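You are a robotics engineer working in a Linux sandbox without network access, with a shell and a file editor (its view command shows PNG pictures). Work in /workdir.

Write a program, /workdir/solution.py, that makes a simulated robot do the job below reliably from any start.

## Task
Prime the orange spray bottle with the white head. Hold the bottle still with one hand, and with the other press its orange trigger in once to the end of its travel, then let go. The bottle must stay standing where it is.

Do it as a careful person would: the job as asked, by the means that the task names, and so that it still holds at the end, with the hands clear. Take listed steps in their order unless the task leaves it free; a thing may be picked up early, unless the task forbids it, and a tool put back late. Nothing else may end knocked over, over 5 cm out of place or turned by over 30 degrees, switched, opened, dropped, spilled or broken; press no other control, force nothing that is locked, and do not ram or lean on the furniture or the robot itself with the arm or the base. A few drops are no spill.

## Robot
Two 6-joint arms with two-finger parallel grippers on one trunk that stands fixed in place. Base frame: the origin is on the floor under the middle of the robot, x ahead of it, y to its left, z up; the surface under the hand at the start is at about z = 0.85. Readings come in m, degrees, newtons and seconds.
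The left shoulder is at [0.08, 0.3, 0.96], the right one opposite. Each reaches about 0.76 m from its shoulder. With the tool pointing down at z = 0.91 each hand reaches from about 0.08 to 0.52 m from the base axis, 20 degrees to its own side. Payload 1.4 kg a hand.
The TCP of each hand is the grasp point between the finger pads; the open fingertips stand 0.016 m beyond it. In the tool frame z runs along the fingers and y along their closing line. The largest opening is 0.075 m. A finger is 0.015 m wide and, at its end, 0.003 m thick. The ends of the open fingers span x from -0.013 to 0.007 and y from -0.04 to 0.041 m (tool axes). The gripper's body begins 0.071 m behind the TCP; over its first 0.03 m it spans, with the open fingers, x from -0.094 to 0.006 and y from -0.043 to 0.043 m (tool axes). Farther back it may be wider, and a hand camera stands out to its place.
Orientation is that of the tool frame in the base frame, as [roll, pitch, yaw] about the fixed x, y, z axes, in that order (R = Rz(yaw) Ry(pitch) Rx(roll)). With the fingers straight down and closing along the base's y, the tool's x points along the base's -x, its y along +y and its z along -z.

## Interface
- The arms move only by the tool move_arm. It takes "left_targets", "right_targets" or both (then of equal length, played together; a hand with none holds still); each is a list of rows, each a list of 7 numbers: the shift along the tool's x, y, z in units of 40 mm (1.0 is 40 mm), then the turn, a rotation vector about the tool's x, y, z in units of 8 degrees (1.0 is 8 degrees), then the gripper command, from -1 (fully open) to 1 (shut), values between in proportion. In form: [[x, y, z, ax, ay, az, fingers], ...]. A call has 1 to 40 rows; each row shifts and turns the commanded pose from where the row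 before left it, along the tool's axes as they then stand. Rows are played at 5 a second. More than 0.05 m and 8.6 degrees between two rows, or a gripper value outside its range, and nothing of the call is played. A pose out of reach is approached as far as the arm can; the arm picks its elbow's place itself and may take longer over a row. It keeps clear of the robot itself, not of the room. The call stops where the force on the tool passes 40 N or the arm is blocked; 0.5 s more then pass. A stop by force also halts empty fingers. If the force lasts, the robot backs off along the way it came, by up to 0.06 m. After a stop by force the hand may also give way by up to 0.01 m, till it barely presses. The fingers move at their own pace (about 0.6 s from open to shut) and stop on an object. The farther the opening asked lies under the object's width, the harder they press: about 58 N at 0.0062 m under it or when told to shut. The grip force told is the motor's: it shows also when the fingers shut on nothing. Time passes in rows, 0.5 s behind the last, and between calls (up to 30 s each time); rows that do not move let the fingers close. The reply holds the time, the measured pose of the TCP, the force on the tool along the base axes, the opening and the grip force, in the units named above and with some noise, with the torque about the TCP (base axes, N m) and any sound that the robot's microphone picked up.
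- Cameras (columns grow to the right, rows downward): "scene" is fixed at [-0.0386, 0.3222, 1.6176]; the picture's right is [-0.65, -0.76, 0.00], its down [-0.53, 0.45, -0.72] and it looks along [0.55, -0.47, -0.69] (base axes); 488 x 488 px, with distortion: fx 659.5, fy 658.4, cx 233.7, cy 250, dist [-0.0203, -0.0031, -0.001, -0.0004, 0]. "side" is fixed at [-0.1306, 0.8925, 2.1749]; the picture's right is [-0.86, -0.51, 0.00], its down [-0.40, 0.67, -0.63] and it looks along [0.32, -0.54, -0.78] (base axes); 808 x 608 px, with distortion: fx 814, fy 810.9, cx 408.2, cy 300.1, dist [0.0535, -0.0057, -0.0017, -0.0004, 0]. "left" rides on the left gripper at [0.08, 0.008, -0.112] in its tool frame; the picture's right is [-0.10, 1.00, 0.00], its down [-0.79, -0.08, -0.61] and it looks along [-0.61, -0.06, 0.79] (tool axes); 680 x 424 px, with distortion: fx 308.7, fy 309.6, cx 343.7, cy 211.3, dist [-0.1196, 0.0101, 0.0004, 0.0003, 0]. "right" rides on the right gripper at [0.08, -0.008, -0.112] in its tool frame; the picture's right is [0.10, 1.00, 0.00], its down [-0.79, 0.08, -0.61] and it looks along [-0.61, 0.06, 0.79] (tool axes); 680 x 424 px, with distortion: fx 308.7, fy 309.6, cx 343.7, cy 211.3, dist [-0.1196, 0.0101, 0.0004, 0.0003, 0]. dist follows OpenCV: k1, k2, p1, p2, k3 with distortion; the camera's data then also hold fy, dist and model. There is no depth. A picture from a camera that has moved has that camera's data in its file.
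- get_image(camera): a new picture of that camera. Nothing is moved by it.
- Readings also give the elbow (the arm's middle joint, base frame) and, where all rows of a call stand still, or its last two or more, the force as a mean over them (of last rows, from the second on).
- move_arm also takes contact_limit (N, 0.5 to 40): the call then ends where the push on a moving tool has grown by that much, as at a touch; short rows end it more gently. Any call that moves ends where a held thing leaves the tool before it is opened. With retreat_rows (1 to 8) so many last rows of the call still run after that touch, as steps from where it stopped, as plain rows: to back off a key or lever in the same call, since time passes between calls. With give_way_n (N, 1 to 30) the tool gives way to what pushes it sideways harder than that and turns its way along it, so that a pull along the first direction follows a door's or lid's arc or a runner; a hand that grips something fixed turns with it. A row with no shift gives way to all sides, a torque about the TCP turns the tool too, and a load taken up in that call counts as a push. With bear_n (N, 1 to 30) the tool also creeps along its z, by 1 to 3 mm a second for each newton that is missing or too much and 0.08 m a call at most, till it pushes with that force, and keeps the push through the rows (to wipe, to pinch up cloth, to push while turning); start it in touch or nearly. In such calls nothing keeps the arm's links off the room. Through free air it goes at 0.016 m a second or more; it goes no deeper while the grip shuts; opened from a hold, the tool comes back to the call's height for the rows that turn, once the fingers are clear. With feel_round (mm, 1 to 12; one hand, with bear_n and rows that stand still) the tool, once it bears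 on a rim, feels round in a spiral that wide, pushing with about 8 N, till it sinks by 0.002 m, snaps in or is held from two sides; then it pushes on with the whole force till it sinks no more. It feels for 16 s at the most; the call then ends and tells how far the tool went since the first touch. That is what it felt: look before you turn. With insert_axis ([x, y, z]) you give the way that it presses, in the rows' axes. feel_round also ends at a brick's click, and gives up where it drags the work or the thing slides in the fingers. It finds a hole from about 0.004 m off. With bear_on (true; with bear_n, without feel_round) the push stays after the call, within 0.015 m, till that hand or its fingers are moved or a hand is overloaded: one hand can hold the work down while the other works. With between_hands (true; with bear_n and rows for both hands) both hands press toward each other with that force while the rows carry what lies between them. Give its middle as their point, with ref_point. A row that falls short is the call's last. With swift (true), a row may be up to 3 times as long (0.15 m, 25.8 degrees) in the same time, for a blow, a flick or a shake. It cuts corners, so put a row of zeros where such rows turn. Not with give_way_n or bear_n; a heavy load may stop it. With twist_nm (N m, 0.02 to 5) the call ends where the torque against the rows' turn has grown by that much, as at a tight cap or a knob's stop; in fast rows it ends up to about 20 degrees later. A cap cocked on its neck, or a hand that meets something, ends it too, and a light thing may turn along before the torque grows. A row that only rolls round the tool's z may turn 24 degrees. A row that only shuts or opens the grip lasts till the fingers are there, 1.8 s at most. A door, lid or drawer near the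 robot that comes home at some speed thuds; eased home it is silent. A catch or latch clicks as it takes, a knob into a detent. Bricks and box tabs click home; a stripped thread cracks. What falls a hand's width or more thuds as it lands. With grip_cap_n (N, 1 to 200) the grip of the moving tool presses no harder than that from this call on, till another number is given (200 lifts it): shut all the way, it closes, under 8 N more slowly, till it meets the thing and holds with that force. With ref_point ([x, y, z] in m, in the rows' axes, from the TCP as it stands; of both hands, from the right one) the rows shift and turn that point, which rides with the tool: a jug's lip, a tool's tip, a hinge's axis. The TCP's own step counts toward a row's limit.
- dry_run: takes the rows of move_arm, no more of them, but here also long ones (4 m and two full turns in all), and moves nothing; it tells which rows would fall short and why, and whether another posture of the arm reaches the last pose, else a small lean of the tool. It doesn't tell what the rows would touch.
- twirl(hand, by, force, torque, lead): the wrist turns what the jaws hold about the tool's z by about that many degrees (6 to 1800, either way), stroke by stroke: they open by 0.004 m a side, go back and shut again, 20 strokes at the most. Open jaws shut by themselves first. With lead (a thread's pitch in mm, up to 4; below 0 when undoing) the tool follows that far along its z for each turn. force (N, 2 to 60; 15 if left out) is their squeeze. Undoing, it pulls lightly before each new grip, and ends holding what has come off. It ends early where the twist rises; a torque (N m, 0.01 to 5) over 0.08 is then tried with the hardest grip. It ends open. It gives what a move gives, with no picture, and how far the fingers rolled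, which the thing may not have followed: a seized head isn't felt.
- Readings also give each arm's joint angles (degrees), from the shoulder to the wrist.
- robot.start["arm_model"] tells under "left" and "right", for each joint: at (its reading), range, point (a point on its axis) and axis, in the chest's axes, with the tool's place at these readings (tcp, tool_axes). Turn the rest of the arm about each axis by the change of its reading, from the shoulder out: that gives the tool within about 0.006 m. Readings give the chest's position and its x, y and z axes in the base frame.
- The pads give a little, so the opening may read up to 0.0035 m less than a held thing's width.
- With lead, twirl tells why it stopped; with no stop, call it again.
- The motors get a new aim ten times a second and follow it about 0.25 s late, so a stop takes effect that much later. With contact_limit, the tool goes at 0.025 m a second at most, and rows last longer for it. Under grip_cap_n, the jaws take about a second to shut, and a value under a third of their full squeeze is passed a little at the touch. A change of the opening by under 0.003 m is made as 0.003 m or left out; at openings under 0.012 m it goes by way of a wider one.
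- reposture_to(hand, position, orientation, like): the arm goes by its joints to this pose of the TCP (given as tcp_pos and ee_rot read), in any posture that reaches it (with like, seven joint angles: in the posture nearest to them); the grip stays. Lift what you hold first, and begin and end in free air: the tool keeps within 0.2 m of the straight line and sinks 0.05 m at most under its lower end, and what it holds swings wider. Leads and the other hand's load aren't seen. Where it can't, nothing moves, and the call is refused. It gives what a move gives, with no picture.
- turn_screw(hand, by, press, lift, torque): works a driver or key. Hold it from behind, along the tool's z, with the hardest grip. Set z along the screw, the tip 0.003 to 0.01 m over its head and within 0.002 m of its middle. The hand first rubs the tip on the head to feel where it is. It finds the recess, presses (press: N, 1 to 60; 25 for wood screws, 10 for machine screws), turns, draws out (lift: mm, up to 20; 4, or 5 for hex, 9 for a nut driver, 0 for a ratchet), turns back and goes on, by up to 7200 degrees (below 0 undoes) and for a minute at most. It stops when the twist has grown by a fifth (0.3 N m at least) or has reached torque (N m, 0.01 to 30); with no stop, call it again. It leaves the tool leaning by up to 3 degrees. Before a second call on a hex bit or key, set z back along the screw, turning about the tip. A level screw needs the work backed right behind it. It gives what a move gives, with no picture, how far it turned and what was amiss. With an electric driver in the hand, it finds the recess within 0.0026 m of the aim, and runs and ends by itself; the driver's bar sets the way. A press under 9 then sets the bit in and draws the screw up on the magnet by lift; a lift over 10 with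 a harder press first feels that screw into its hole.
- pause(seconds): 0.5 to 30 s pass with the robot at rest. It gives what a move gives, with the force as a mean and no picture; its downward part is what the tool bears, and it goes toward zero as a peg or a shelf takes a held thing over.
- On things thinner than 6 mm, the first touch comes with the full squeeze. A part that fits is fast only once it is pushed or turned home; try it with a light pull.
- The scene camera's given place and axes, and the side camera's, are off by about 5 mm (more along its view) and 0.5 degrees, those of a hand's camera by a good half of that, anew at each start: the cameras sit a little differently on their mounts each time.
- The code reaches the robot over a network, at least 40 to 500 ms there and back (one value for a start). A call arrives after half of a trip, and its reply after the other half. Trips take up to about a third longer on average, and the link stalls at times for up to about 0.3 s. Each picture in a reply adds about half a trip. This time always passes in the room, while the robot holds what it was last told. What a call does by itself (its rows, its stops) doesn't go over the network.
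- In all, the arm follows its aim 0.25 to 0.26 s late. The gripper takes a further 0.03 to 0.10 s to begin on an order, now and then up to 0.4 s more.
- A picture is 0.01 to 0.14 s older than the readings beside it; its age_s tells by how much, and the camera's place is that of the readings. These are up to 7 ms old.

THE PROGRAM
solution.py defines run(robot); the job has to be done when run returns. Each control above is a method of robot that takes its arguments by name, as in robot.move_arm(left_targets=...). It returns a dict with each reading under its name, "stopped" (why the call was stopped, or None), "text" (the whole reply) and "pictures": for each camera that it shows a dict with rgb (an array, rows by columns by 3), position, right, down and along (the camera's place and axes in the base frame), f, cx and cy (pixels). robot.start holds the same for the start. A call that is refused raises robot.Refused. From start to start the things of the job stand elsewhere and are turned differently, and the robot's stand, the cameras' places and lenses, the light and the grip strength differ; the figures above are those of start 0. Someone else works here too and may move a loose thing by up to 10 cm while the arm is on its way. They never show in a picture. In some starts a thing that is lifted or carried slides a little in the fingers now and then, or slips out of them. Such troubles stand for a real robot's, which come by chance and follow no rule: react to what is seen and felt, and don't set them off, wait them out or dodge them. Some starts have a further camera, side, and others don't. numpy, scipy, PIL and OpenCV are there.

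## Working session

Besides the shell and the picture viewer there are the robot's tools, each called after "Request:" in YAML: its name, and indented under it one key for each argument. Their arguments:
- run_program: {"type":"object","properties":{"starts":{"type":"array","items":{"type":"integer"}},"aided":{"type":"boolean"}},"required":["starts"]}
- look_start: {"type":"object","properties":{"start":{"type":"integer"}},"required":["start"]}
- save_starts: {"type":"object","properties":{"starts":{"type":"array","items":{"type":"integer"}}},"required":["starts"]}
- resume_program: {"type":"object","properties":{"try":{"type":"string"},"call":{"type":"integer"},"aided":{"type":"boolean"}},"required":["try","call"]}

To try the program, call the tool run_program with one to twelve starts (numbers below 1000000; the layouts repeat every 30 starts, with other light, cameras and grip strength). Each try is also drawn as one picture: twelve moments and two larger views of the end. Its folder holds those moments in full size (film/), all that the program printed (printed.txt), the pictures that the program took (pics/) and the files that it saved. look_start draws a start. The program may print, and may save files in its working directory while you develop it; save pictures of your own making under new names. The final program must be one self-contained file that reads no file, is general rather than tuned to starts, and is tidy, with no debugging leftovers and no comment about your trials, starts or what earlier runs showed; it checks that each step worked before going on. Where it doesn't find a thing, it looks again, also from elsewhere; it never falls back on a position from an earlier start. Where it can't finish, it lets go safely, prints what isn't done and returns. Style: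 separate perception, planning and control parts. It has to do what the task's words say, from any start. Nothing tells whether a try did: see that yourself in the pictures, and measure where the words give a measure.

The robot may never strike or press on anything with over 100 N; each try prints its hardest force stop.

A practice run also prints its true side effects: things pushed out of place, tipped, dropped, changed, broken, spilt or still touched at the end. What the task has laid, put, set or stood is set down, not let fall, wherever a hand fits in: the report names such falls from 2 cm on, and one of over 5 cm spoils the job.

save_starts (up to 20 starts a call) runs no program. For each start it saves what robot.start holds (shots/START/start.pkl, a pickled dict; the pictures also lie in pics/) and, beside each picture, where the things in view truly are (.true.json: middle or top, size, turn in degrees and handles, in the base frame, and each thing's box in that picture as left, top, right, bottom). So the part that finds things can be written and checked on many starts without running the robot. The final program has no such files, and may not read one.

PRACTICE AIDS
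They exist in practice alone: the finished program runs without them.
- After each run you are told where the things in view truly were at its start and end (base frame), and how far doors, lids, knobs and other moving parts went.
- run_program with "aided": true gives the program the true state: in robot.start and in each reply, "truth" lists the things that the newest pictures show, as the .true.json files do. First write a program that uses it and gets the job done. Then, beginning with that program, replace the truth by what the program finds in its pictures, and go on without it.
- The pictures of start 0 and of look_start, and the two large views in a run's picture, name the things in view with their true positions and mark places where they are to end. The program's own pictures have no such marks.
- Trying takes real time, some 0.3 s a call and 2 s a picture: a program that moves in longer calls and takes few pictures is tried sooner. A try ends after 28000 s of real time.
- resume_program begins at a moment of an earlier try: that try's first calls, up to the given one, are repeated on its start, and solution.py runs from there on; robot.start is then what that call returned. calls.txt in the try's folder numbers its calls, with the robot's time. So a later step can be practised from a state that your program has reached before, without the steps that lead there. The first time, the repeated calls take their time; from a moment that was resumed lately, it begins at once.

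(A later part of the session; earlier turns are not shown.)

Request:
run_program:
  starts: [0,1,2,3]
  aided: true

```text
start 0: the program ran to its end; ended at 106 s after 63 calls; force stops 0; side effects: none; picture: runs/008_start0/film.png
truly, at the start (base frame, m): bike degreaser bottle middle [0.475, 0.043, 0.962], turned -127.0 degrees; bike degreaser bottle trigger middle [0.493, 0.067, 1.03], turned to -0.0 degrees (shut 0.0, open 20.0); microfibre cloth middle [0.53, -0.512, 0.853], its own corners [[0.42, -0.417, 0.854], [0.435, -0.619, 0.853], [0.639, -0.607, 0.855], [0.626, -0.402, 0.856]], 100% lying open; nail brush middle [0.67, -0.37, 0.867], turned -5.0 degrees; wiring harness middle [0.695, 0.289, 0.857], turned 163.0 degrees; lock ring middle [0.7, -0.28, 0.9], turned -90.0 degrees; yellow harness brake connector middle [0.699, 0.239, 0.865], turned -60.0 degrees; yellow-ringed harness brake connector middle [0.707, 0.278, 0.864], turned -121.0 degrees; blue-ringed harness throttle connector middle [0.709, 0.253, 0.868], turned -80.0 degrees; green harness display connector middle [0.72, 0.251, 0.876], turned -59.0 degrees; harness branch middle [0.729, 0.299, 0.869]; harness branch middle [0.732, 0.294, 0.865]; harness branch middle [0.733, 0.297, 0.858]; harness branch middle [0.739, 0.29, 0.859]; harness cable middle [0.74, 0.269, 0.859]; harness main connector middle [0.744, 0.238, 0.856], turned 56.0 degrees
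truly, at the end (base frame, m): bike degreaser bottle middle [0.475, 0.043, 0.962], turned -126.0 degrees; bike degreaser bottle trigger middle [0.493, 0.068, 1.03], turned to -0.0 degrees (shut 0.0, open 20.0); microfibre cloth middle [0.53, -0.512, 0.853], its own corners [[0.42, -0.417, 0.854], [0.435, -0.619, 0.853], [0.639, -0.607, 0.855], [0.626, -0.402, 0.856]], 100% lying open; nail brush middle [0.67, -0.37, 0.867], turned -5.0 degrees; lock ring middle [0.7, -0.28, 0.9], turned -90.0 degrees; wiring harness middle [0.695, 0.289, 0.857], turned 163.0 degrees; yellow-ringed harness brake connector middle [0.707, 0.278, 0.864], turned -121.0 degrees; yellow harness brake connector middle [0.699, 0.239, 0.865], turned -60.0 degrees; blue-ringed harness throttle connector middle [0.709, 0.253, 0.868], turned -80.0 degrees; green harness display connector middle [0.72, 0.251, 0.876], turned -59.0 degrees; harness branch middle [0.729, 0.299, 0.869]; harness branch middle [0.732, 0.294, 0.865]; harness branch middle [0.733, 0.297, 0.858]; harness branch middle [0.739, 0.29, 0.859]
truly, parts that move: bike degreaser bottle trigger turns from 0 (shut) to 20 (open) degrees: -0 at the start, -0 to 20 on the way, -0 at the end; right brake handle turns from 0 (shut) to 22 (open) degrees: -0 at the start, -0 to -0 on the way, -0 at the end; left brake handle turns from 0 (shut) to 22 (open) degrees: -0 at the start, -0 to -0 on the way, -0 at the end
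 [1.6 2.5 0.9 0.7] | hd  -1 p 34 r   0 at [-139.2   -5.   284.5]
 38.1 look right sup 0.98 like 0.72  d [-4.7 -0.9 -1.5] [-0.1  0.1  0.1]  sd [0.9 1.3 0.5 0.5] | hd   0 p 30 r  -0 at [-77.9   1.4 268.1]
 40.6 look right sup 0.91 like 0.68  d [-2.5 -0.5 -1.5] [ 0.3 -0.  -0. ]  sd [0.6 0.9 0.3 0.5] | hd   0 p 30 r  -0 at [-37.4   0.3 240.5]
 42.6 look right sup 0.85 like 0.68  d [-1.2 -0.6 -1.4] [ 0.1 -0.   0. ]  sd [0.5 0.7 0.3 0.5] | hd  -0 p 30 r   0 at [ -8.    0.8 223. ]
 44.2 look right sup 0.85 like 0.58  d [-0.6 -0.3 -0.8] [ 0.  0. -0.]  sd [0.3 0.4 0.2 0.4] | hd  -0 p 30 r   0 at [ 10.3   0.2 214.5]
 49.6 look right sup 0.84 like 0.59  d [-0.8 -0.7  1.2] [-0.  -0.2 -0. ]  sd [0.3 0.4 0.2 0.4] | hd   0 p 30 r   0 at [  9.7   0.8 208.6]
 50.9 look right sup 0.86 like 0.62  d [-0.1 -1.5 -0.3] [-0.1 -0.  -0.1]  sd [0.3 0.4 0.2 0.4] | hd   0 p 30 r   0 at [  8.6   2.3 212.8]
 55.2 look right sup 0.85 like 0.59  d [-0.1 -0.6  0. ] [-0.   0.  -0.1]  sd [0.3 0.4 0.2 0.4] | hd   0 p 30 r   0 at [  8.5   1.4 213.7]
SHUT right (30,) 0.0238 
 59.8 look left  sup 0.94 like 0.72  d [-0.1 -0.8  0.1] [ 0.  -0.  -0.2]  sd [0.8 1.4 0.4 1.2] | hd-108 p 16 r  -0 at [ 73.3 153.  187.6]
 62.3 look left  sup 0.93 like 0.73  d [ 2.2  1.3 -1.4] [ 0.8 -0.4  0.4]  sd [0.6 1.  0.4 0.8] | hd-111 p 12 r   1 at [ 50.4 102.3 180.6]
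 64.3 look left  sup 0.94 like 0.69  d [1.4 0.7 0.3] [-0.5  0.1 -0.1]  sd [0.4 0.8 0.4 0.7] | hd-110 p 10 r   0 at [ 41.2  67.6 163. ]
 66.1 look left  sup 0.91 like 0.53  d [ 0.8  0.2 -0.2] [-0.1 -0.1  0.5]  sd [0.4 0.6 0.5 0.6] | hd-111 p  7 r  -0 at [ 31.3  43.2 152.5]
 69.8 look left  sup 0.91 like 0.41  d [2.  0.4 0.2] [-0.3  0.1  0. ]  sd [0.3 0.5 0.4 0.5] | hd-110 p  7 r  -0 at [ 24.2  26.7 149.6]
 72.2 look left  sup 0.93 like 0.36  d [-0.7 -0.3 -0. ] [-0.2  0.  -0.2]  sd [0.3 0.5 0.5 0.5] | hd-110 p  7 r   0 at [ 22.2  13.3 148.6]
 73.8 look left  sup 0.94 like 0.36  d [0.4 0.1 0.2] [-0.1 -0.  -0. ]  sd [0.3 0.4 0.5 0.5] | hd-110 p  7 r   0 at [ 16.1  -0.2 146.5]
      TRUTH t=77.4 ([0.475, 0.044, 0.963], -126.0, 0, 20.0)
   !! 77.4 None click []
SHUT left (30,) 0.0517 click
      TRUTH t=80.1 ([0.475, 0.043, 0.962], -126.0, 0, -0.0)
 97.4 look left  sup 0.95 like 0.68  d [-4.1 -1.7  1. ] [0.3 0.3 0. ]  sd [0.8 1.4 0.4 1.2] | hd-108 p 16 r   0 at [ 72.2 152.6 187.7]
 97.4 look right sup 0.73 like 0.64  d [3.5 4.  4. ] [-0.2 -2.5  0.8]  sd [1.9 2.9 1.2 0.6] | hd  -2 p 36 r   0 at [-126.6   -2.6  291.3]
cpu 25 s, sim 106 s, calls 43, pictures 20

start 1: the program ran to its end; ended at 101 s after 57 calls; force stops 0; side effects: none; picture: runs/008_start1/film.png
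truly, at the start (base frame, m): bike degreaser bottle middle [0.522, -0.199, 0.962], turned -145.0 degrees; bike degreaser bottle trigger middle [0.547, -0.182, 1.03], turned to -0.0 degrees (shut 0.0, open 20.0); lock ring middle [0.6, -0.33, 0.9], turned -90.0 degrees; nail brush middle [0.57, -0.42, 0.867], turned -5.0 degrees; wiring harness middle [0.595, 0.239, 0.857], turned 163.0 degrees; yellow-ringed harness brake connector middle [0.607, 0.228, 0.864], turned -121.0 degrees; yellow harness brake connector middle [0.599, 0.189, 0.865], turned -60.0 degrees; blue-ringed harness throttle connector middle [0.609, 0.203, 0.868], turned -80.0 degrees; harness branch middle [0.629, 0.249, 0.869]; green harness display connector middle [0.62, 0.201, 0.876], turned -59.0 degrees; harness branch middle [0.632, 0.244, 0.865]; harness branch middle [0.633, 0.247, 0.858]; harness branch middle [0.639, 0.24, 0.859]; harness cable middle [0.64, 0.219, 0.859]; microfibre cloth middle [0.43, -0.562, 0.853], its own corners [[0.32, -0.467, 0.854], [0.335, -0.669, 0.853], [0.539, -0.657, 0.855], [0.526, -0.452, 0.856]], 100% lying open; harness main connector middle [0.644, 0.188, 0.856], turned 56.0 degrees
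truly, at the end (base frame, m): bike degreaser bottle middle [0.522, -0.198, 0.962], turned -145.0 degrees; bike degreaser bottle trigger middle [0.547, -0.181, 1.03], turned to -0.0 degrees (shut 0.0, open 20.0); lock ring middle [0.6, -0.33, 0.9], turned -90.0 degrees; nail brush middle [0.57, -0.42, 0.867], turned -5.0 degrees; microfibre cloth middle [0.43, -0.562, 0.853], its own corners [[0.32, -0.467, 0.854], [0.335, -0.669, 0.853], [0.539, -0.657, 0.855], [0.526, -0.452, 0.856]], 100% lying open; wiring harness middle [0.595, 0.239, 0.857], turned 163.0 degrees; yellow-ringed harness brake connector middle [0.607, 0.228, 0.864], turned -121.0 degrees; harness branch middle [0.629, 0.249, 0.869]; blue-ringed harness throttle connector middle [0.609, 0.203, 0.868], turned -80.0 degrees; yellow harness brake connector middle [0.599, 0.189, 0.865], turned -60.0 degrees; green harness display connector middle [0.62, 0.201, 0.876], turned -59.0 degrees; harness branch middle [0.632, 0.244, 0.865]; harness branch middle [0.633, 0.247, 0.858]; harness branch middle [0.639, 0.24, 0.859]; harness cable middle [0.64, 0.219, 0.859]; harness main connector middle [0.644, 0.188, 0.856], turned 56.0 degrees
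truly, parts that move: bike degreaser bottle trigger turns from 0 (shut) to 20 (open) degrees: -0 at the start, -0 to 20 on the way, -0 at the end; left brake handle turns from 0 (shut) to 22 (open) degrees: -0 at the start, -0 to -0 on the way, -0 at the end; right brake handle turns from 0 (shut) to 22 (open) degrees: -0 at the start, -0 to -0 on the way, -0 at the end; left barrel adjuster turns from 0 (shut) to 1800 (open) degrees: 0 at the start, 0 to 0 on the way, 0 at the end
 sd [0.4 1.6 0.4 1.3] | hd-110 p 16 r   2 at [ 68.5 144.9 189.5]
 35.8 look right sup 0.93 like 0.78  d [16.3  2.9 17.3] [ 0.4 -2.9 -1.7]  sd [2.3 1.6 1.4 0.5] | hd   0 p 43 r  -1 at [-112.4   -7.6  310.1]
 38.6 look right sup 0.96 like 0.85  d [-0.2  5.3 -1.9] [ 0.7 -0.8  0.1]  sd [1.5 0.9 0.8 0.4] | hd   1 p 41 r  -0 at [-55.2  -2.1 288.8]
 41.0 look right sup 0.93 like 0.67  d [-1.6  2.4 -1.8] [ 0.1 -0.3 -0. ]  sd [0.8 0.5 0.4 0.3] | hd  -0 p 40 r  -0 at [-17.3  -1.4 256.4]
 43.0 look right sup 0.90 like 0.60  d [-1.4  1.1 -0.7] [-0.1 -0.4  0.2]  sd [0.5 0.3 0.3 0.3] | hd  -0 p 40 r   0 at [  8.   -1.3 231.8]
 48.6 look right sup 0.88 like 0.61  d [-1.3  0.7 -0.1] [ 0.2 -0.2 -0.2]  sd [0.3 0.2 0.1 0.3] | hd   0 p 40 r  -0 at [ 23.8  -0.9 214.1]
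 50.8 look right sup 0.85 like 0.61  d [-0.  -0.2  0.7] [ 0.1  0.  -0. ]  sd [0.3 0.2 0.1 0.3] | hd  -0 p 40 r  -0 at [ 21.1   0.  215.8]
      TRUTH t=55.4 ([0.521, -0.199, 0.962], -145.0, 0, -0.0)
SHUT right (30,) 0.024 
 55.4 look left  sup 0.94 like 0.55  d [0.2 0.5 0.3] [ 0.1 -0.1  0.1]  sd [0.4 1.5 0.4 1.2] | hd-110 p 16 r   2 at [ 68.6 144.2 189. ]
 57.6 look left  sup 0.96 like 0.58  d [-0.   1.8  0.6] [-0.2  0.1  0.3]  sd [0.3 1.1 0.4 0.8] | hd-111 p 14 r   0 at [ 53.4 104.9 172.6]
 59.6 look left  sup 0.96 like 0.48  d [0.3 1.6 0.3] [-0.5  0.3  0.2]  sd [0.2 0.8 0.4 0.6] | hd-110 p 10 r   0 at [ 40.4  66.7 162.7]
 63.5 look left  sup 0.90 like 0.34  d [0.3 1.4 0.3] [-0.2  0.1  0.1]  sd [0.2 0.7 0.5 0.6] | hd-110 p  7 r   0 at [ 32.5  41.1 153. ]
 65.9 look left  sup 0.91 like 0.30  d [ 0.8  0.7 -0.3] [-0.5  0.1 -0.4]  sd [0.2 0.6 0.5 0.5] | hd-109 p  8 r   0 at [ 24.4  26.3 150.9]
 67.3 look left  sup 0.93 like 0.27  d [-0.1  0.2 -0.2] [ 0.   0.1 -0.2]  sd [0.2 0.5 0.5 0.5] | hd-110 p  7 r   0 at [ 21.   13.4 148.3]
 68.7 look left  sup 0.93 like 0.22  d [-0.8 -0.1  0. ] [ 0.1 -0.2 -0.2]  sd [0.2 0.5 0.5 0.5] | hd-110 p  7 r  -0 at [ 17.4   1.4 147. ]
      TRUTH t=72.1 ([0.522, -0.198, 0.963], -145.0, 1, 20.0)
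   !! 72.1 None click []
SHUT left (30,) 0.0515 click
      TRUTH t=73.9 ([0.521, -0.198, 0.963], -145.0, 0, -0.0)
      TRUTH t=85.3 ([0.522, -0.198, 0.962], -145.0, 0, -0.0)
 91.7 look left  sup 0.91 like 0.49  d [ 3.3 -4.6 -0.2] [ 1.2 -0.5  0.8]  sd [0.4 1.6 0.4 1.2] | hd-111 p 17 r   2 at [ 67.5 143.5 187.1]
 91.7 look right sup 0.93 like 0.74  d [  6.5 -10.7   3. ] [-1.1  0.9 -0.2]  sd [2.3 1.6 1.4 0.5] | hd   1 p 44 r  -0 at [-111.8   -6.7  314.6]
cpu 25 s, sim 101 s, calls 39, pictures 18

start 2: the program ran to its end; ended at 121 s after 80 calls; force stops 0; side effects: none; picture: runs/008_start2/film.png
truly, at the start (base frame, m): bike degreaser bottle middle [0.495, -0.153, 0.962], turned -114.0 degrees; bike degreaser bottle trigger middle [0.508, -0.125, 1.03], turned to -0.0 degrees (shut 0.0, open 20.0); microfibre cloth middle [0.48, -0.512, 0.853], its own corners [[0.37, -0.417, 0.854], [0.385, -0.619, 0.853], [0.589, -0.607, 0.855], [0.576, -0.402, 0.856]], 100% lying open; nail brush middle [0.62, -0.37, 0.867], turned -5.0 degrees; wiring harness middle [0.645, 0.289, 0.857], turned 163.0 degrees; lock ring middle [0.65, -0.28, 0.9], turned -90.0 degrees; yellow harness brake connector middle [0.649, 0.239, 0.865], turned -60.0 degrees; yellow-ringed harness brake connector middle [0.657, 0.278, 0.864], turned -121.0 degrees; blue-ringed harness throttle connector middle [0.659, 0.253, 0.868], turned -80.0 degrees; green harness display connector middle [0.67, 0.251, 0.876], turned -59.0 degrees; harness branch middle [0.679, 0.299, 0.869]; harness branch middle [0.682, 0.294, 0.865]; harness branch middle [0.683, 0.297, 0.858]; harness branch middle [0.689, 0.29, 0.859]; harness cable middle [0.69, 0.269, 0.859]; harness main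 connector middle [0.694, 0.238, 0.856], turned 56.0 degrees
truly, at the end (base frame, m): bike degreaser bottle middle [0.497, -0.153, 0.962], turned -114.0 degrees; bike degreaser bottle trigger middle [0.509, -0.125, 1.03], turned to -0.0 degrees (shut 0.0, open 20.0); microfibre cloth middle [0.48, -0.512, 0.853], its own corners [[0.37, -0.417, 0.854], [0.385, -0.619, 0.853], [0.589, -0.607, 0.855], [0.576, -0.402, 0.856]], 100% lying open; nail brush middle [0.62, -0.37, 0.867], turned -5.0 degrees; lock ring middle [0.65, -0.28, 0.9], turned -90.0 degrees; wiring harness middle [0.645, 0.289, 0.857], turned 163.0 degrees; yellow-ringed harness brake connector middle [0.657, 0.278, 0.864], turned -121.0 degrees; yellow harness brake connector middle [0.649, 0.239, 0.865], turned -60.0 degrees; green harness display connector middle [0.67, 0.251, 0.876], turned -59.0 degrees; harness branch middle [0.679, 0.299, 0.869]; harness branch middle [0.682, 0.294, 0.865]; harness branch middle [0.683, 0.297, 0.858]; harness branch middle [0.689, 0.29, 0.859]; harness cable middle [0.69, 0.269, 0.859]; harness main connector middle [0.694, 0.238, 0.856], turned 56.0 degrees
truly, parts that move: bike degreaser bottle trigger turns from 0 (shut) to 20 (open) degrees: -0 at the start, -0 to 20 on the way, -0 at the end; right brake handle turns from 0 (shut) to 22 (open) degrees: -0 at the start, -0 to -0 on the way, -0 at the end; left brake handle turns from 0 (shut) to 22 (open) degrees: -0 at the start, -0 to -0 on the way, -0 at the end; left barrel adjuster turns from 0 (shut) to 1800 (open) degrees: 0 at the start, 0 to 0 on the way, 0 at the end
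29.1]
 46.9 look right sup 0.87 like 0.57  d [-0.5 -1.   1.1] [ 0.   0.1 -0.4]  sd [0.2 0.4 0.2 0.4] | hd   1 p 40 r   0 at [ 23.1   1.3 213.5]
 48.0 look right sup 0.86 like 0.55  d [-1.7 -1.2 -0.1] [-0.1 -0.1 -0.2]  sd [0.2 0.4 0.2 0.3] | hd   0 p 40 r   0 at [ 23.    1.8 217.4]
 53.1 look right sup 0.89 like 0.54  d [-0.3  0.1 -0.4] [-0.   0.1  0. ]  sd [0.2 0.4 0.2 0.3] | hd  -0 p 40 r  -0 at [ 21.6  -0.1 219. ]
      TRUTH t=57.6 ([0.496, -0.153, 0.962], -114.0, 0, -0.0)
SHUT right (30,) 0.024 
 57.6 look left  sup 0.97 like 0.75  d [ 0.3 -0.5  0. ] [ 0.8 -0.2 -0.4]  sd [1.2 1.1 0.3 1.3] | hd-110 p 12 r  -4 at [ 61.8 170.3 208.9]
 60.6 look left  sup 0.98 like 0.76  d [-1.1  0.3  4.5] [-0.1 -0.1 -0. ]  sd [0.7 0.8 0.3 0.9] | hd-110 p 14 r  -1 at [ 52.5 107.1 166. ]
 62.7 look left  sup 0.94 like 0.65  d [ 0.3 -0.9  2.8] [-0.6  0.2  0.5]  sd [0.6 0.7 0.4 0.6] | hd-110 p 10 r  -0 at [ 41.7  68.9 159.7]
 64.5 look left  sup 0.96 like 0.48  d [-0.  -0.5  1.7] [-0.1  0.   0.5]  sd [0.5 0.6 0.4 0.5] | hd-111 p  7 r  -0 at [ 32.4  44.3 153.2]
 70.1 look left  sup 0.94 like 0.35  d [-0.9  0.9  1.1] [ 0.1 -0.   0.1]  sd [0.4 0.5 0.4 0.5] | hd-110 p  7 r   0 at [ 28.5  25.5 148.7]
      TRUTH t=71.2 ([0.496, -0.154, 0.962], -114.0, 0, -0.0)
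 75.1 look left  sup 0.93 like 0.37  d [-2.2  0.7  0.7] [-0.1  0.1 -0.1]  sd [0.4 0.4 0.4 0.4] | hd-110 p  8 r  -0 at [ 27.9  27.1 145.6]
 76.2 look left  sup 0.93 like 0.32  d [ 0.5 -0.1  0.6] [ 0. -0.  0.]  sd [0.3 0.4 0.4 0.4] | hd-110 p  7 r  -0 at [ 25.5  27.7 148.2]
 81.7 look left  sup 0.95 like 0.33  d [ 0.9 -0.4  0.3] [-0.1 -0.1  0. ]  sd [0.4 0.4 0.4 0.5] | hd-110 p  7 r  -0 at [ 19.3  12.5 147.1]
 86.1 look left  sup 0.92 like 0.37  d [ 1.5 -0.7  0.7] [0.  0.  0.2]  sd [0.3 0.4 0.4 0.4] | hd-110 p  7 r  -0 at [ 14.4   2.1 146.4]
 87.2 look left  sup 0.93 like 0.38  d [ 0.2 -0.  -0. ] [-0. -0.  0.]  sd [0.3 0.3 0.4 0.4] | hd-110 p  7 r  -0 at [ 15.7   1.7 146.3]
      TRUTH t=91.0 ([0.496, -0.152, 0.963], -114.0, 1, 20.0)
   !! 91.0 None click []
SHUT left (30,) 0.0497 click
      TRUTH t=92.7 ([0.497, -0.154, 0.963], -114.0, 0, -0.0)
      TRUTH t=104.4 ([0.497, -0.153, 0.962], -114.0, 0, -0.0)
110.9 look left  sup 0.98 like 0.70  d [  2.1  -0.2 -12.4] [ 0.1 -0.  -0.7]  sd [1.2 1.2 0.3 1.5] | hd-110 p 12 r  -4 at [ 62.5 169.7 215.7]
110.9 look right sup 0.93 like 0.78  d [ 4.3  2.  -2.7] [-0.3 -0.  -0.3]  sd [1.5 2.4 1.2 0.6] | hd -12 p 29 r  -2 at [-120.6   31.1  304.8]
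cpu 24 s, sim 121 s, calls 58, pictures 22

start 3: the program ran to its end; ended at 105 s after 52 calls; force stops 0; side effects: none; picture: runs/008_start3/film.png
truly, at the start (base frame, m): bike degreaser bottle middle [0.441, 0.163, 0.962], turned 62.0 degrees; bike degreaser bottle trigger middle [0.427, 0.136, 1.03], turned to -0.0 degrees (shut 0.0, open 20.0); microfibre cloth middle [0.43, -0.462, 0.853], its own corners [[0.32, -0.367, 0.854], [0.335, -0.569, 0.853], [0.539, -0.557, 0.855], [0.526, -0.352, 0.856]], 100% lying open; nail brush middle [0.57, -0.32, 0.867], turned -5.0 degrees; yellow harness brake connector middle [0.599, 0.289, 0.865], turned -60.0 degrees; wiring harness middle [0.595, 0.339, 0.857], turned 163.0 degrees; blue-ringed harness throttle connector middle [0.609, 0.303, 0.868], turned -80.0 degrees; yellow-ringed harness brake connector middle [0.607, 0.328, 0.864], turned -121.0 degrees; green harness display connector middle [0.62, 0.301, 0.876], turned -59.0 degrees; harness branch middle [0.629, 0.349, 0.869]; harness branch middle [0.632, 0.344, 0.865]; harness branch middle [0.633, 0.347, 0.858]; harness cable middle [0.64, 0.319, 0.859]; harness branch middle [0.639, 0.34, 0.859]; harness main connector middle [0.644, 0.288, 0.856], turned 56.0 degrees; right brake handle middle [0.663, 0.206, 0.862], turned to -0.0 degrees (shut 0.0, open 22.0)
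truly, at the end (base frame, m): bike degreaser bottle middle [0.44, 0.164, 0.962], turned 63.0 degrees; bike degreaser bottle trigger middle [0.426, 0.137, 1.03], turned to -0.0 degrees (shut 0.0, open 20.0); microfibre cloth middle [0.43, -0.462, 0.853], its own corners [[0.32, -0.367, 0.854], [0.335, -0.569, 0.853], [0.539, -0.557, 0.855], [0.526, -0.352, 0.856]], 100% lying open; nail brush middle [0.57, -0.32, 0.867], turned -5.0 degrees; lock ring middle [0.6, -0.23, 0.9], turned -90.0 degrees; wiring harness middle [0.595, 0.339, 0.857], turned 163.0 degrees; yellow-ringed harness brake connector middle [0.607, 0.328, 0.864], turned -121.0 degrees; yellow harness brake connector middle [0.599, 0.289, 0.865], turned -60.0 degrees; blue-ringed harness throttle connector middle [0.609, 0.303, 0.868], turned -80.0 degrees; green harness display connector middle [0.62, 0.301, 0.876], turned -59.0 degrees; harness branch middle [0.629, 0.349, 0.869]; harness branch middle [0.632, 0.344, 0.865]; harness branch middle [0.633, 0.347, 0.858]; harness branch middle [0.639, 0.34, 0.859]; harness cable middle [0.64, 0.319, 0.859]; harness main connector middle [0.644, 0.288, 0.856], turned 56.0 degrees
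truly, parts that move: bike degreaser bottle trigger turns from 0 (shut) to 20 (open) degrees: -0 at the start, -0 to 20 on the way, -0 at the end; right brake handle turns from 0 (shut) to 22 (open) degrees: -0 at the start, -0 to -0 on the way, -0 at the end; left brake handle turns from 0 (shut) to 22 (open) degrees: -0 at the start, -0 to -0 on the way, -0 at the end; right barrel adjuster turns from 0 (shut) to 1800 (open) degrees: 0 at the start, 0 to 0 on the way, 0 at the end
t [ 18.4  -7.3 153.6] | hold hd 180 p 30 r  -0 at [ 34.9   0.  216. ]
 34.9 look left  sup 0.90 like 0.66  d [10.6 10.4 -0.4] [-0.7 -0.3 -0.7]  sd [1.5 1.3 0.3 1.9] | hd  73 p 19 r -12 at [ -38.4 -163.1  206.5]
 40.5 look right sup 0.81 like 0.59  d [  4.1  11.9 -14.5] [ 1.9 -2.5  1.7]  sd [1.7 3.1 1.4 0.6] | hd 179 p 28 r   3 at [178.8 -15.  301.6]
 43.6 look right sup 0.78 like 0.61  d [ 1.7 -0.5  3.3] [-0.1  0.5 -0.1]  sd [0.9 2.  0.7 0.4] | hd-180 p 30 r  -0 at [122.3   3.3 268.7]
 45.9 look right sup 0.83 like 0.55  d [1.  0.1 2.2] [0.1 0.  0.4]  sd [0.7 1.5 0.6 0.4] | hd-180 p 30 r  -0 at [ 83.1   0.3 242.5]
 48.0 look right sup 0.76 like 0.45  d [-1.6  0.2  1.5] [-0.   0.2 -0.3]  sd [0.5 1.1 0.4 0.4] | hd 180 p 30 r  -0 at [ 52.5   0.6 225. ]
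 52.7 look right sup 0.82 like 0.50  d [-1.   0.2  0.6] [-0.1 -0.2 -0.2]  sd [0.4 0.7 0.3 0.3] | hd-180 p 30 r  -0 at [ 35.8  -0.3 216.5]
SHUT right (30,) 0.024 
 57.0 look left  sup 0.93 like 0.66  d [-0.1  0.1 -0. ] [-1.2  0.4  0.1]  sd [1.4 1.3 0.3 1.6] | hd  73 p 18 r -12 at [ -38.7 -163.9  202.9]
 59.7 look left  sup 0.99 like 0.65  d [-0.1 -0.7  1.3] [ 1.  -0.5 -0. ]  sd [1.1 0.8 0.4 1.2] | hd  77 p 12 r -12 at [ -10.9 -109.8  187.9]
 62.0 look left  sup 0.96 like 0.56  d [-1.7 -1.3  1.2] [ 1.2 -0.1  0.5]  sd [0.8 0.5 0.5 0.9] | hd  82 p  6 r -12 at [  4.3 -73.5 167.1]
      TRUTH t=63.9 ([0.441, 0.164, 0.962], 62.0, 0, -0.0)
 63.9 look left  sup 0.88 like 0.38  d [ 0.4 -0.3  0.7] [-0.1 -0.  -0.1]  sd [0.7 0.4 0.6 0.7] | hd  86 p -0 r -12 at [ 14.8 -52.6 153.8]
 66.6 look left  sup 0.88 like 0.31  d [ 0.1 -0.4  0.2] [-0.1 -0.  -0. ]  sd [0.6 0.3 0.5 0.6] | hd  86 p  0 r -12 at [ 16.2 -34.1 152. ]
 68.0 look left  sup 0.89 like 0.30  d [ 0.1 -0.2 -0.2] [ 0.1 -0.   0.1]  sd [0.5 0.3 0.5 0.6] | hd  86 p  0 r -12 at [ 17.3 -20.5 153.7]
 70.6 look left  sup 0.97 like 0.35  d [-0.6 -0.4  0.1] [ 0.1 -0.   0.2]  sd [0.4 0.2 0.5 0.6] | hd  86 p  0 r -12 at [ 20.   -6.8 154.3]
      TRUTH t=74.1 ([0.44, 0.164, 0.962], 63.0, 0, 20.0)
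   !! 74.1 None click []
SHUT left (30,) 0.0554 click
      TRUTH t=75.9 ([0.441, 0.164, 0.962], 63.0, 0, -0.0)
      TRUTH t=87.7 ([0.44, 0.164, 0.962], 63.0, 0, -0.0)
 94.2 look left  sup 0.89 like 0.67  d [-0.1  1.3 -3.3] [-0.6  0.3  0.5]  sd [1.5 1.3 0.3 1.7] | hd  72 p 20 r -12 at [ -38.9 -160.5  207. ]
 94.2 look right sup 0.80 like 0.61  d [ 4.2  2.  -6.3] [ 0.6 -0.5  0.2]  sd [1.7 3.1 1.3 0.7] | hd 180 p 28 r   2 at [175.9 -16.2 303.1]
cpu 28 s, sim 104 s, calls 35, pictures 17
```

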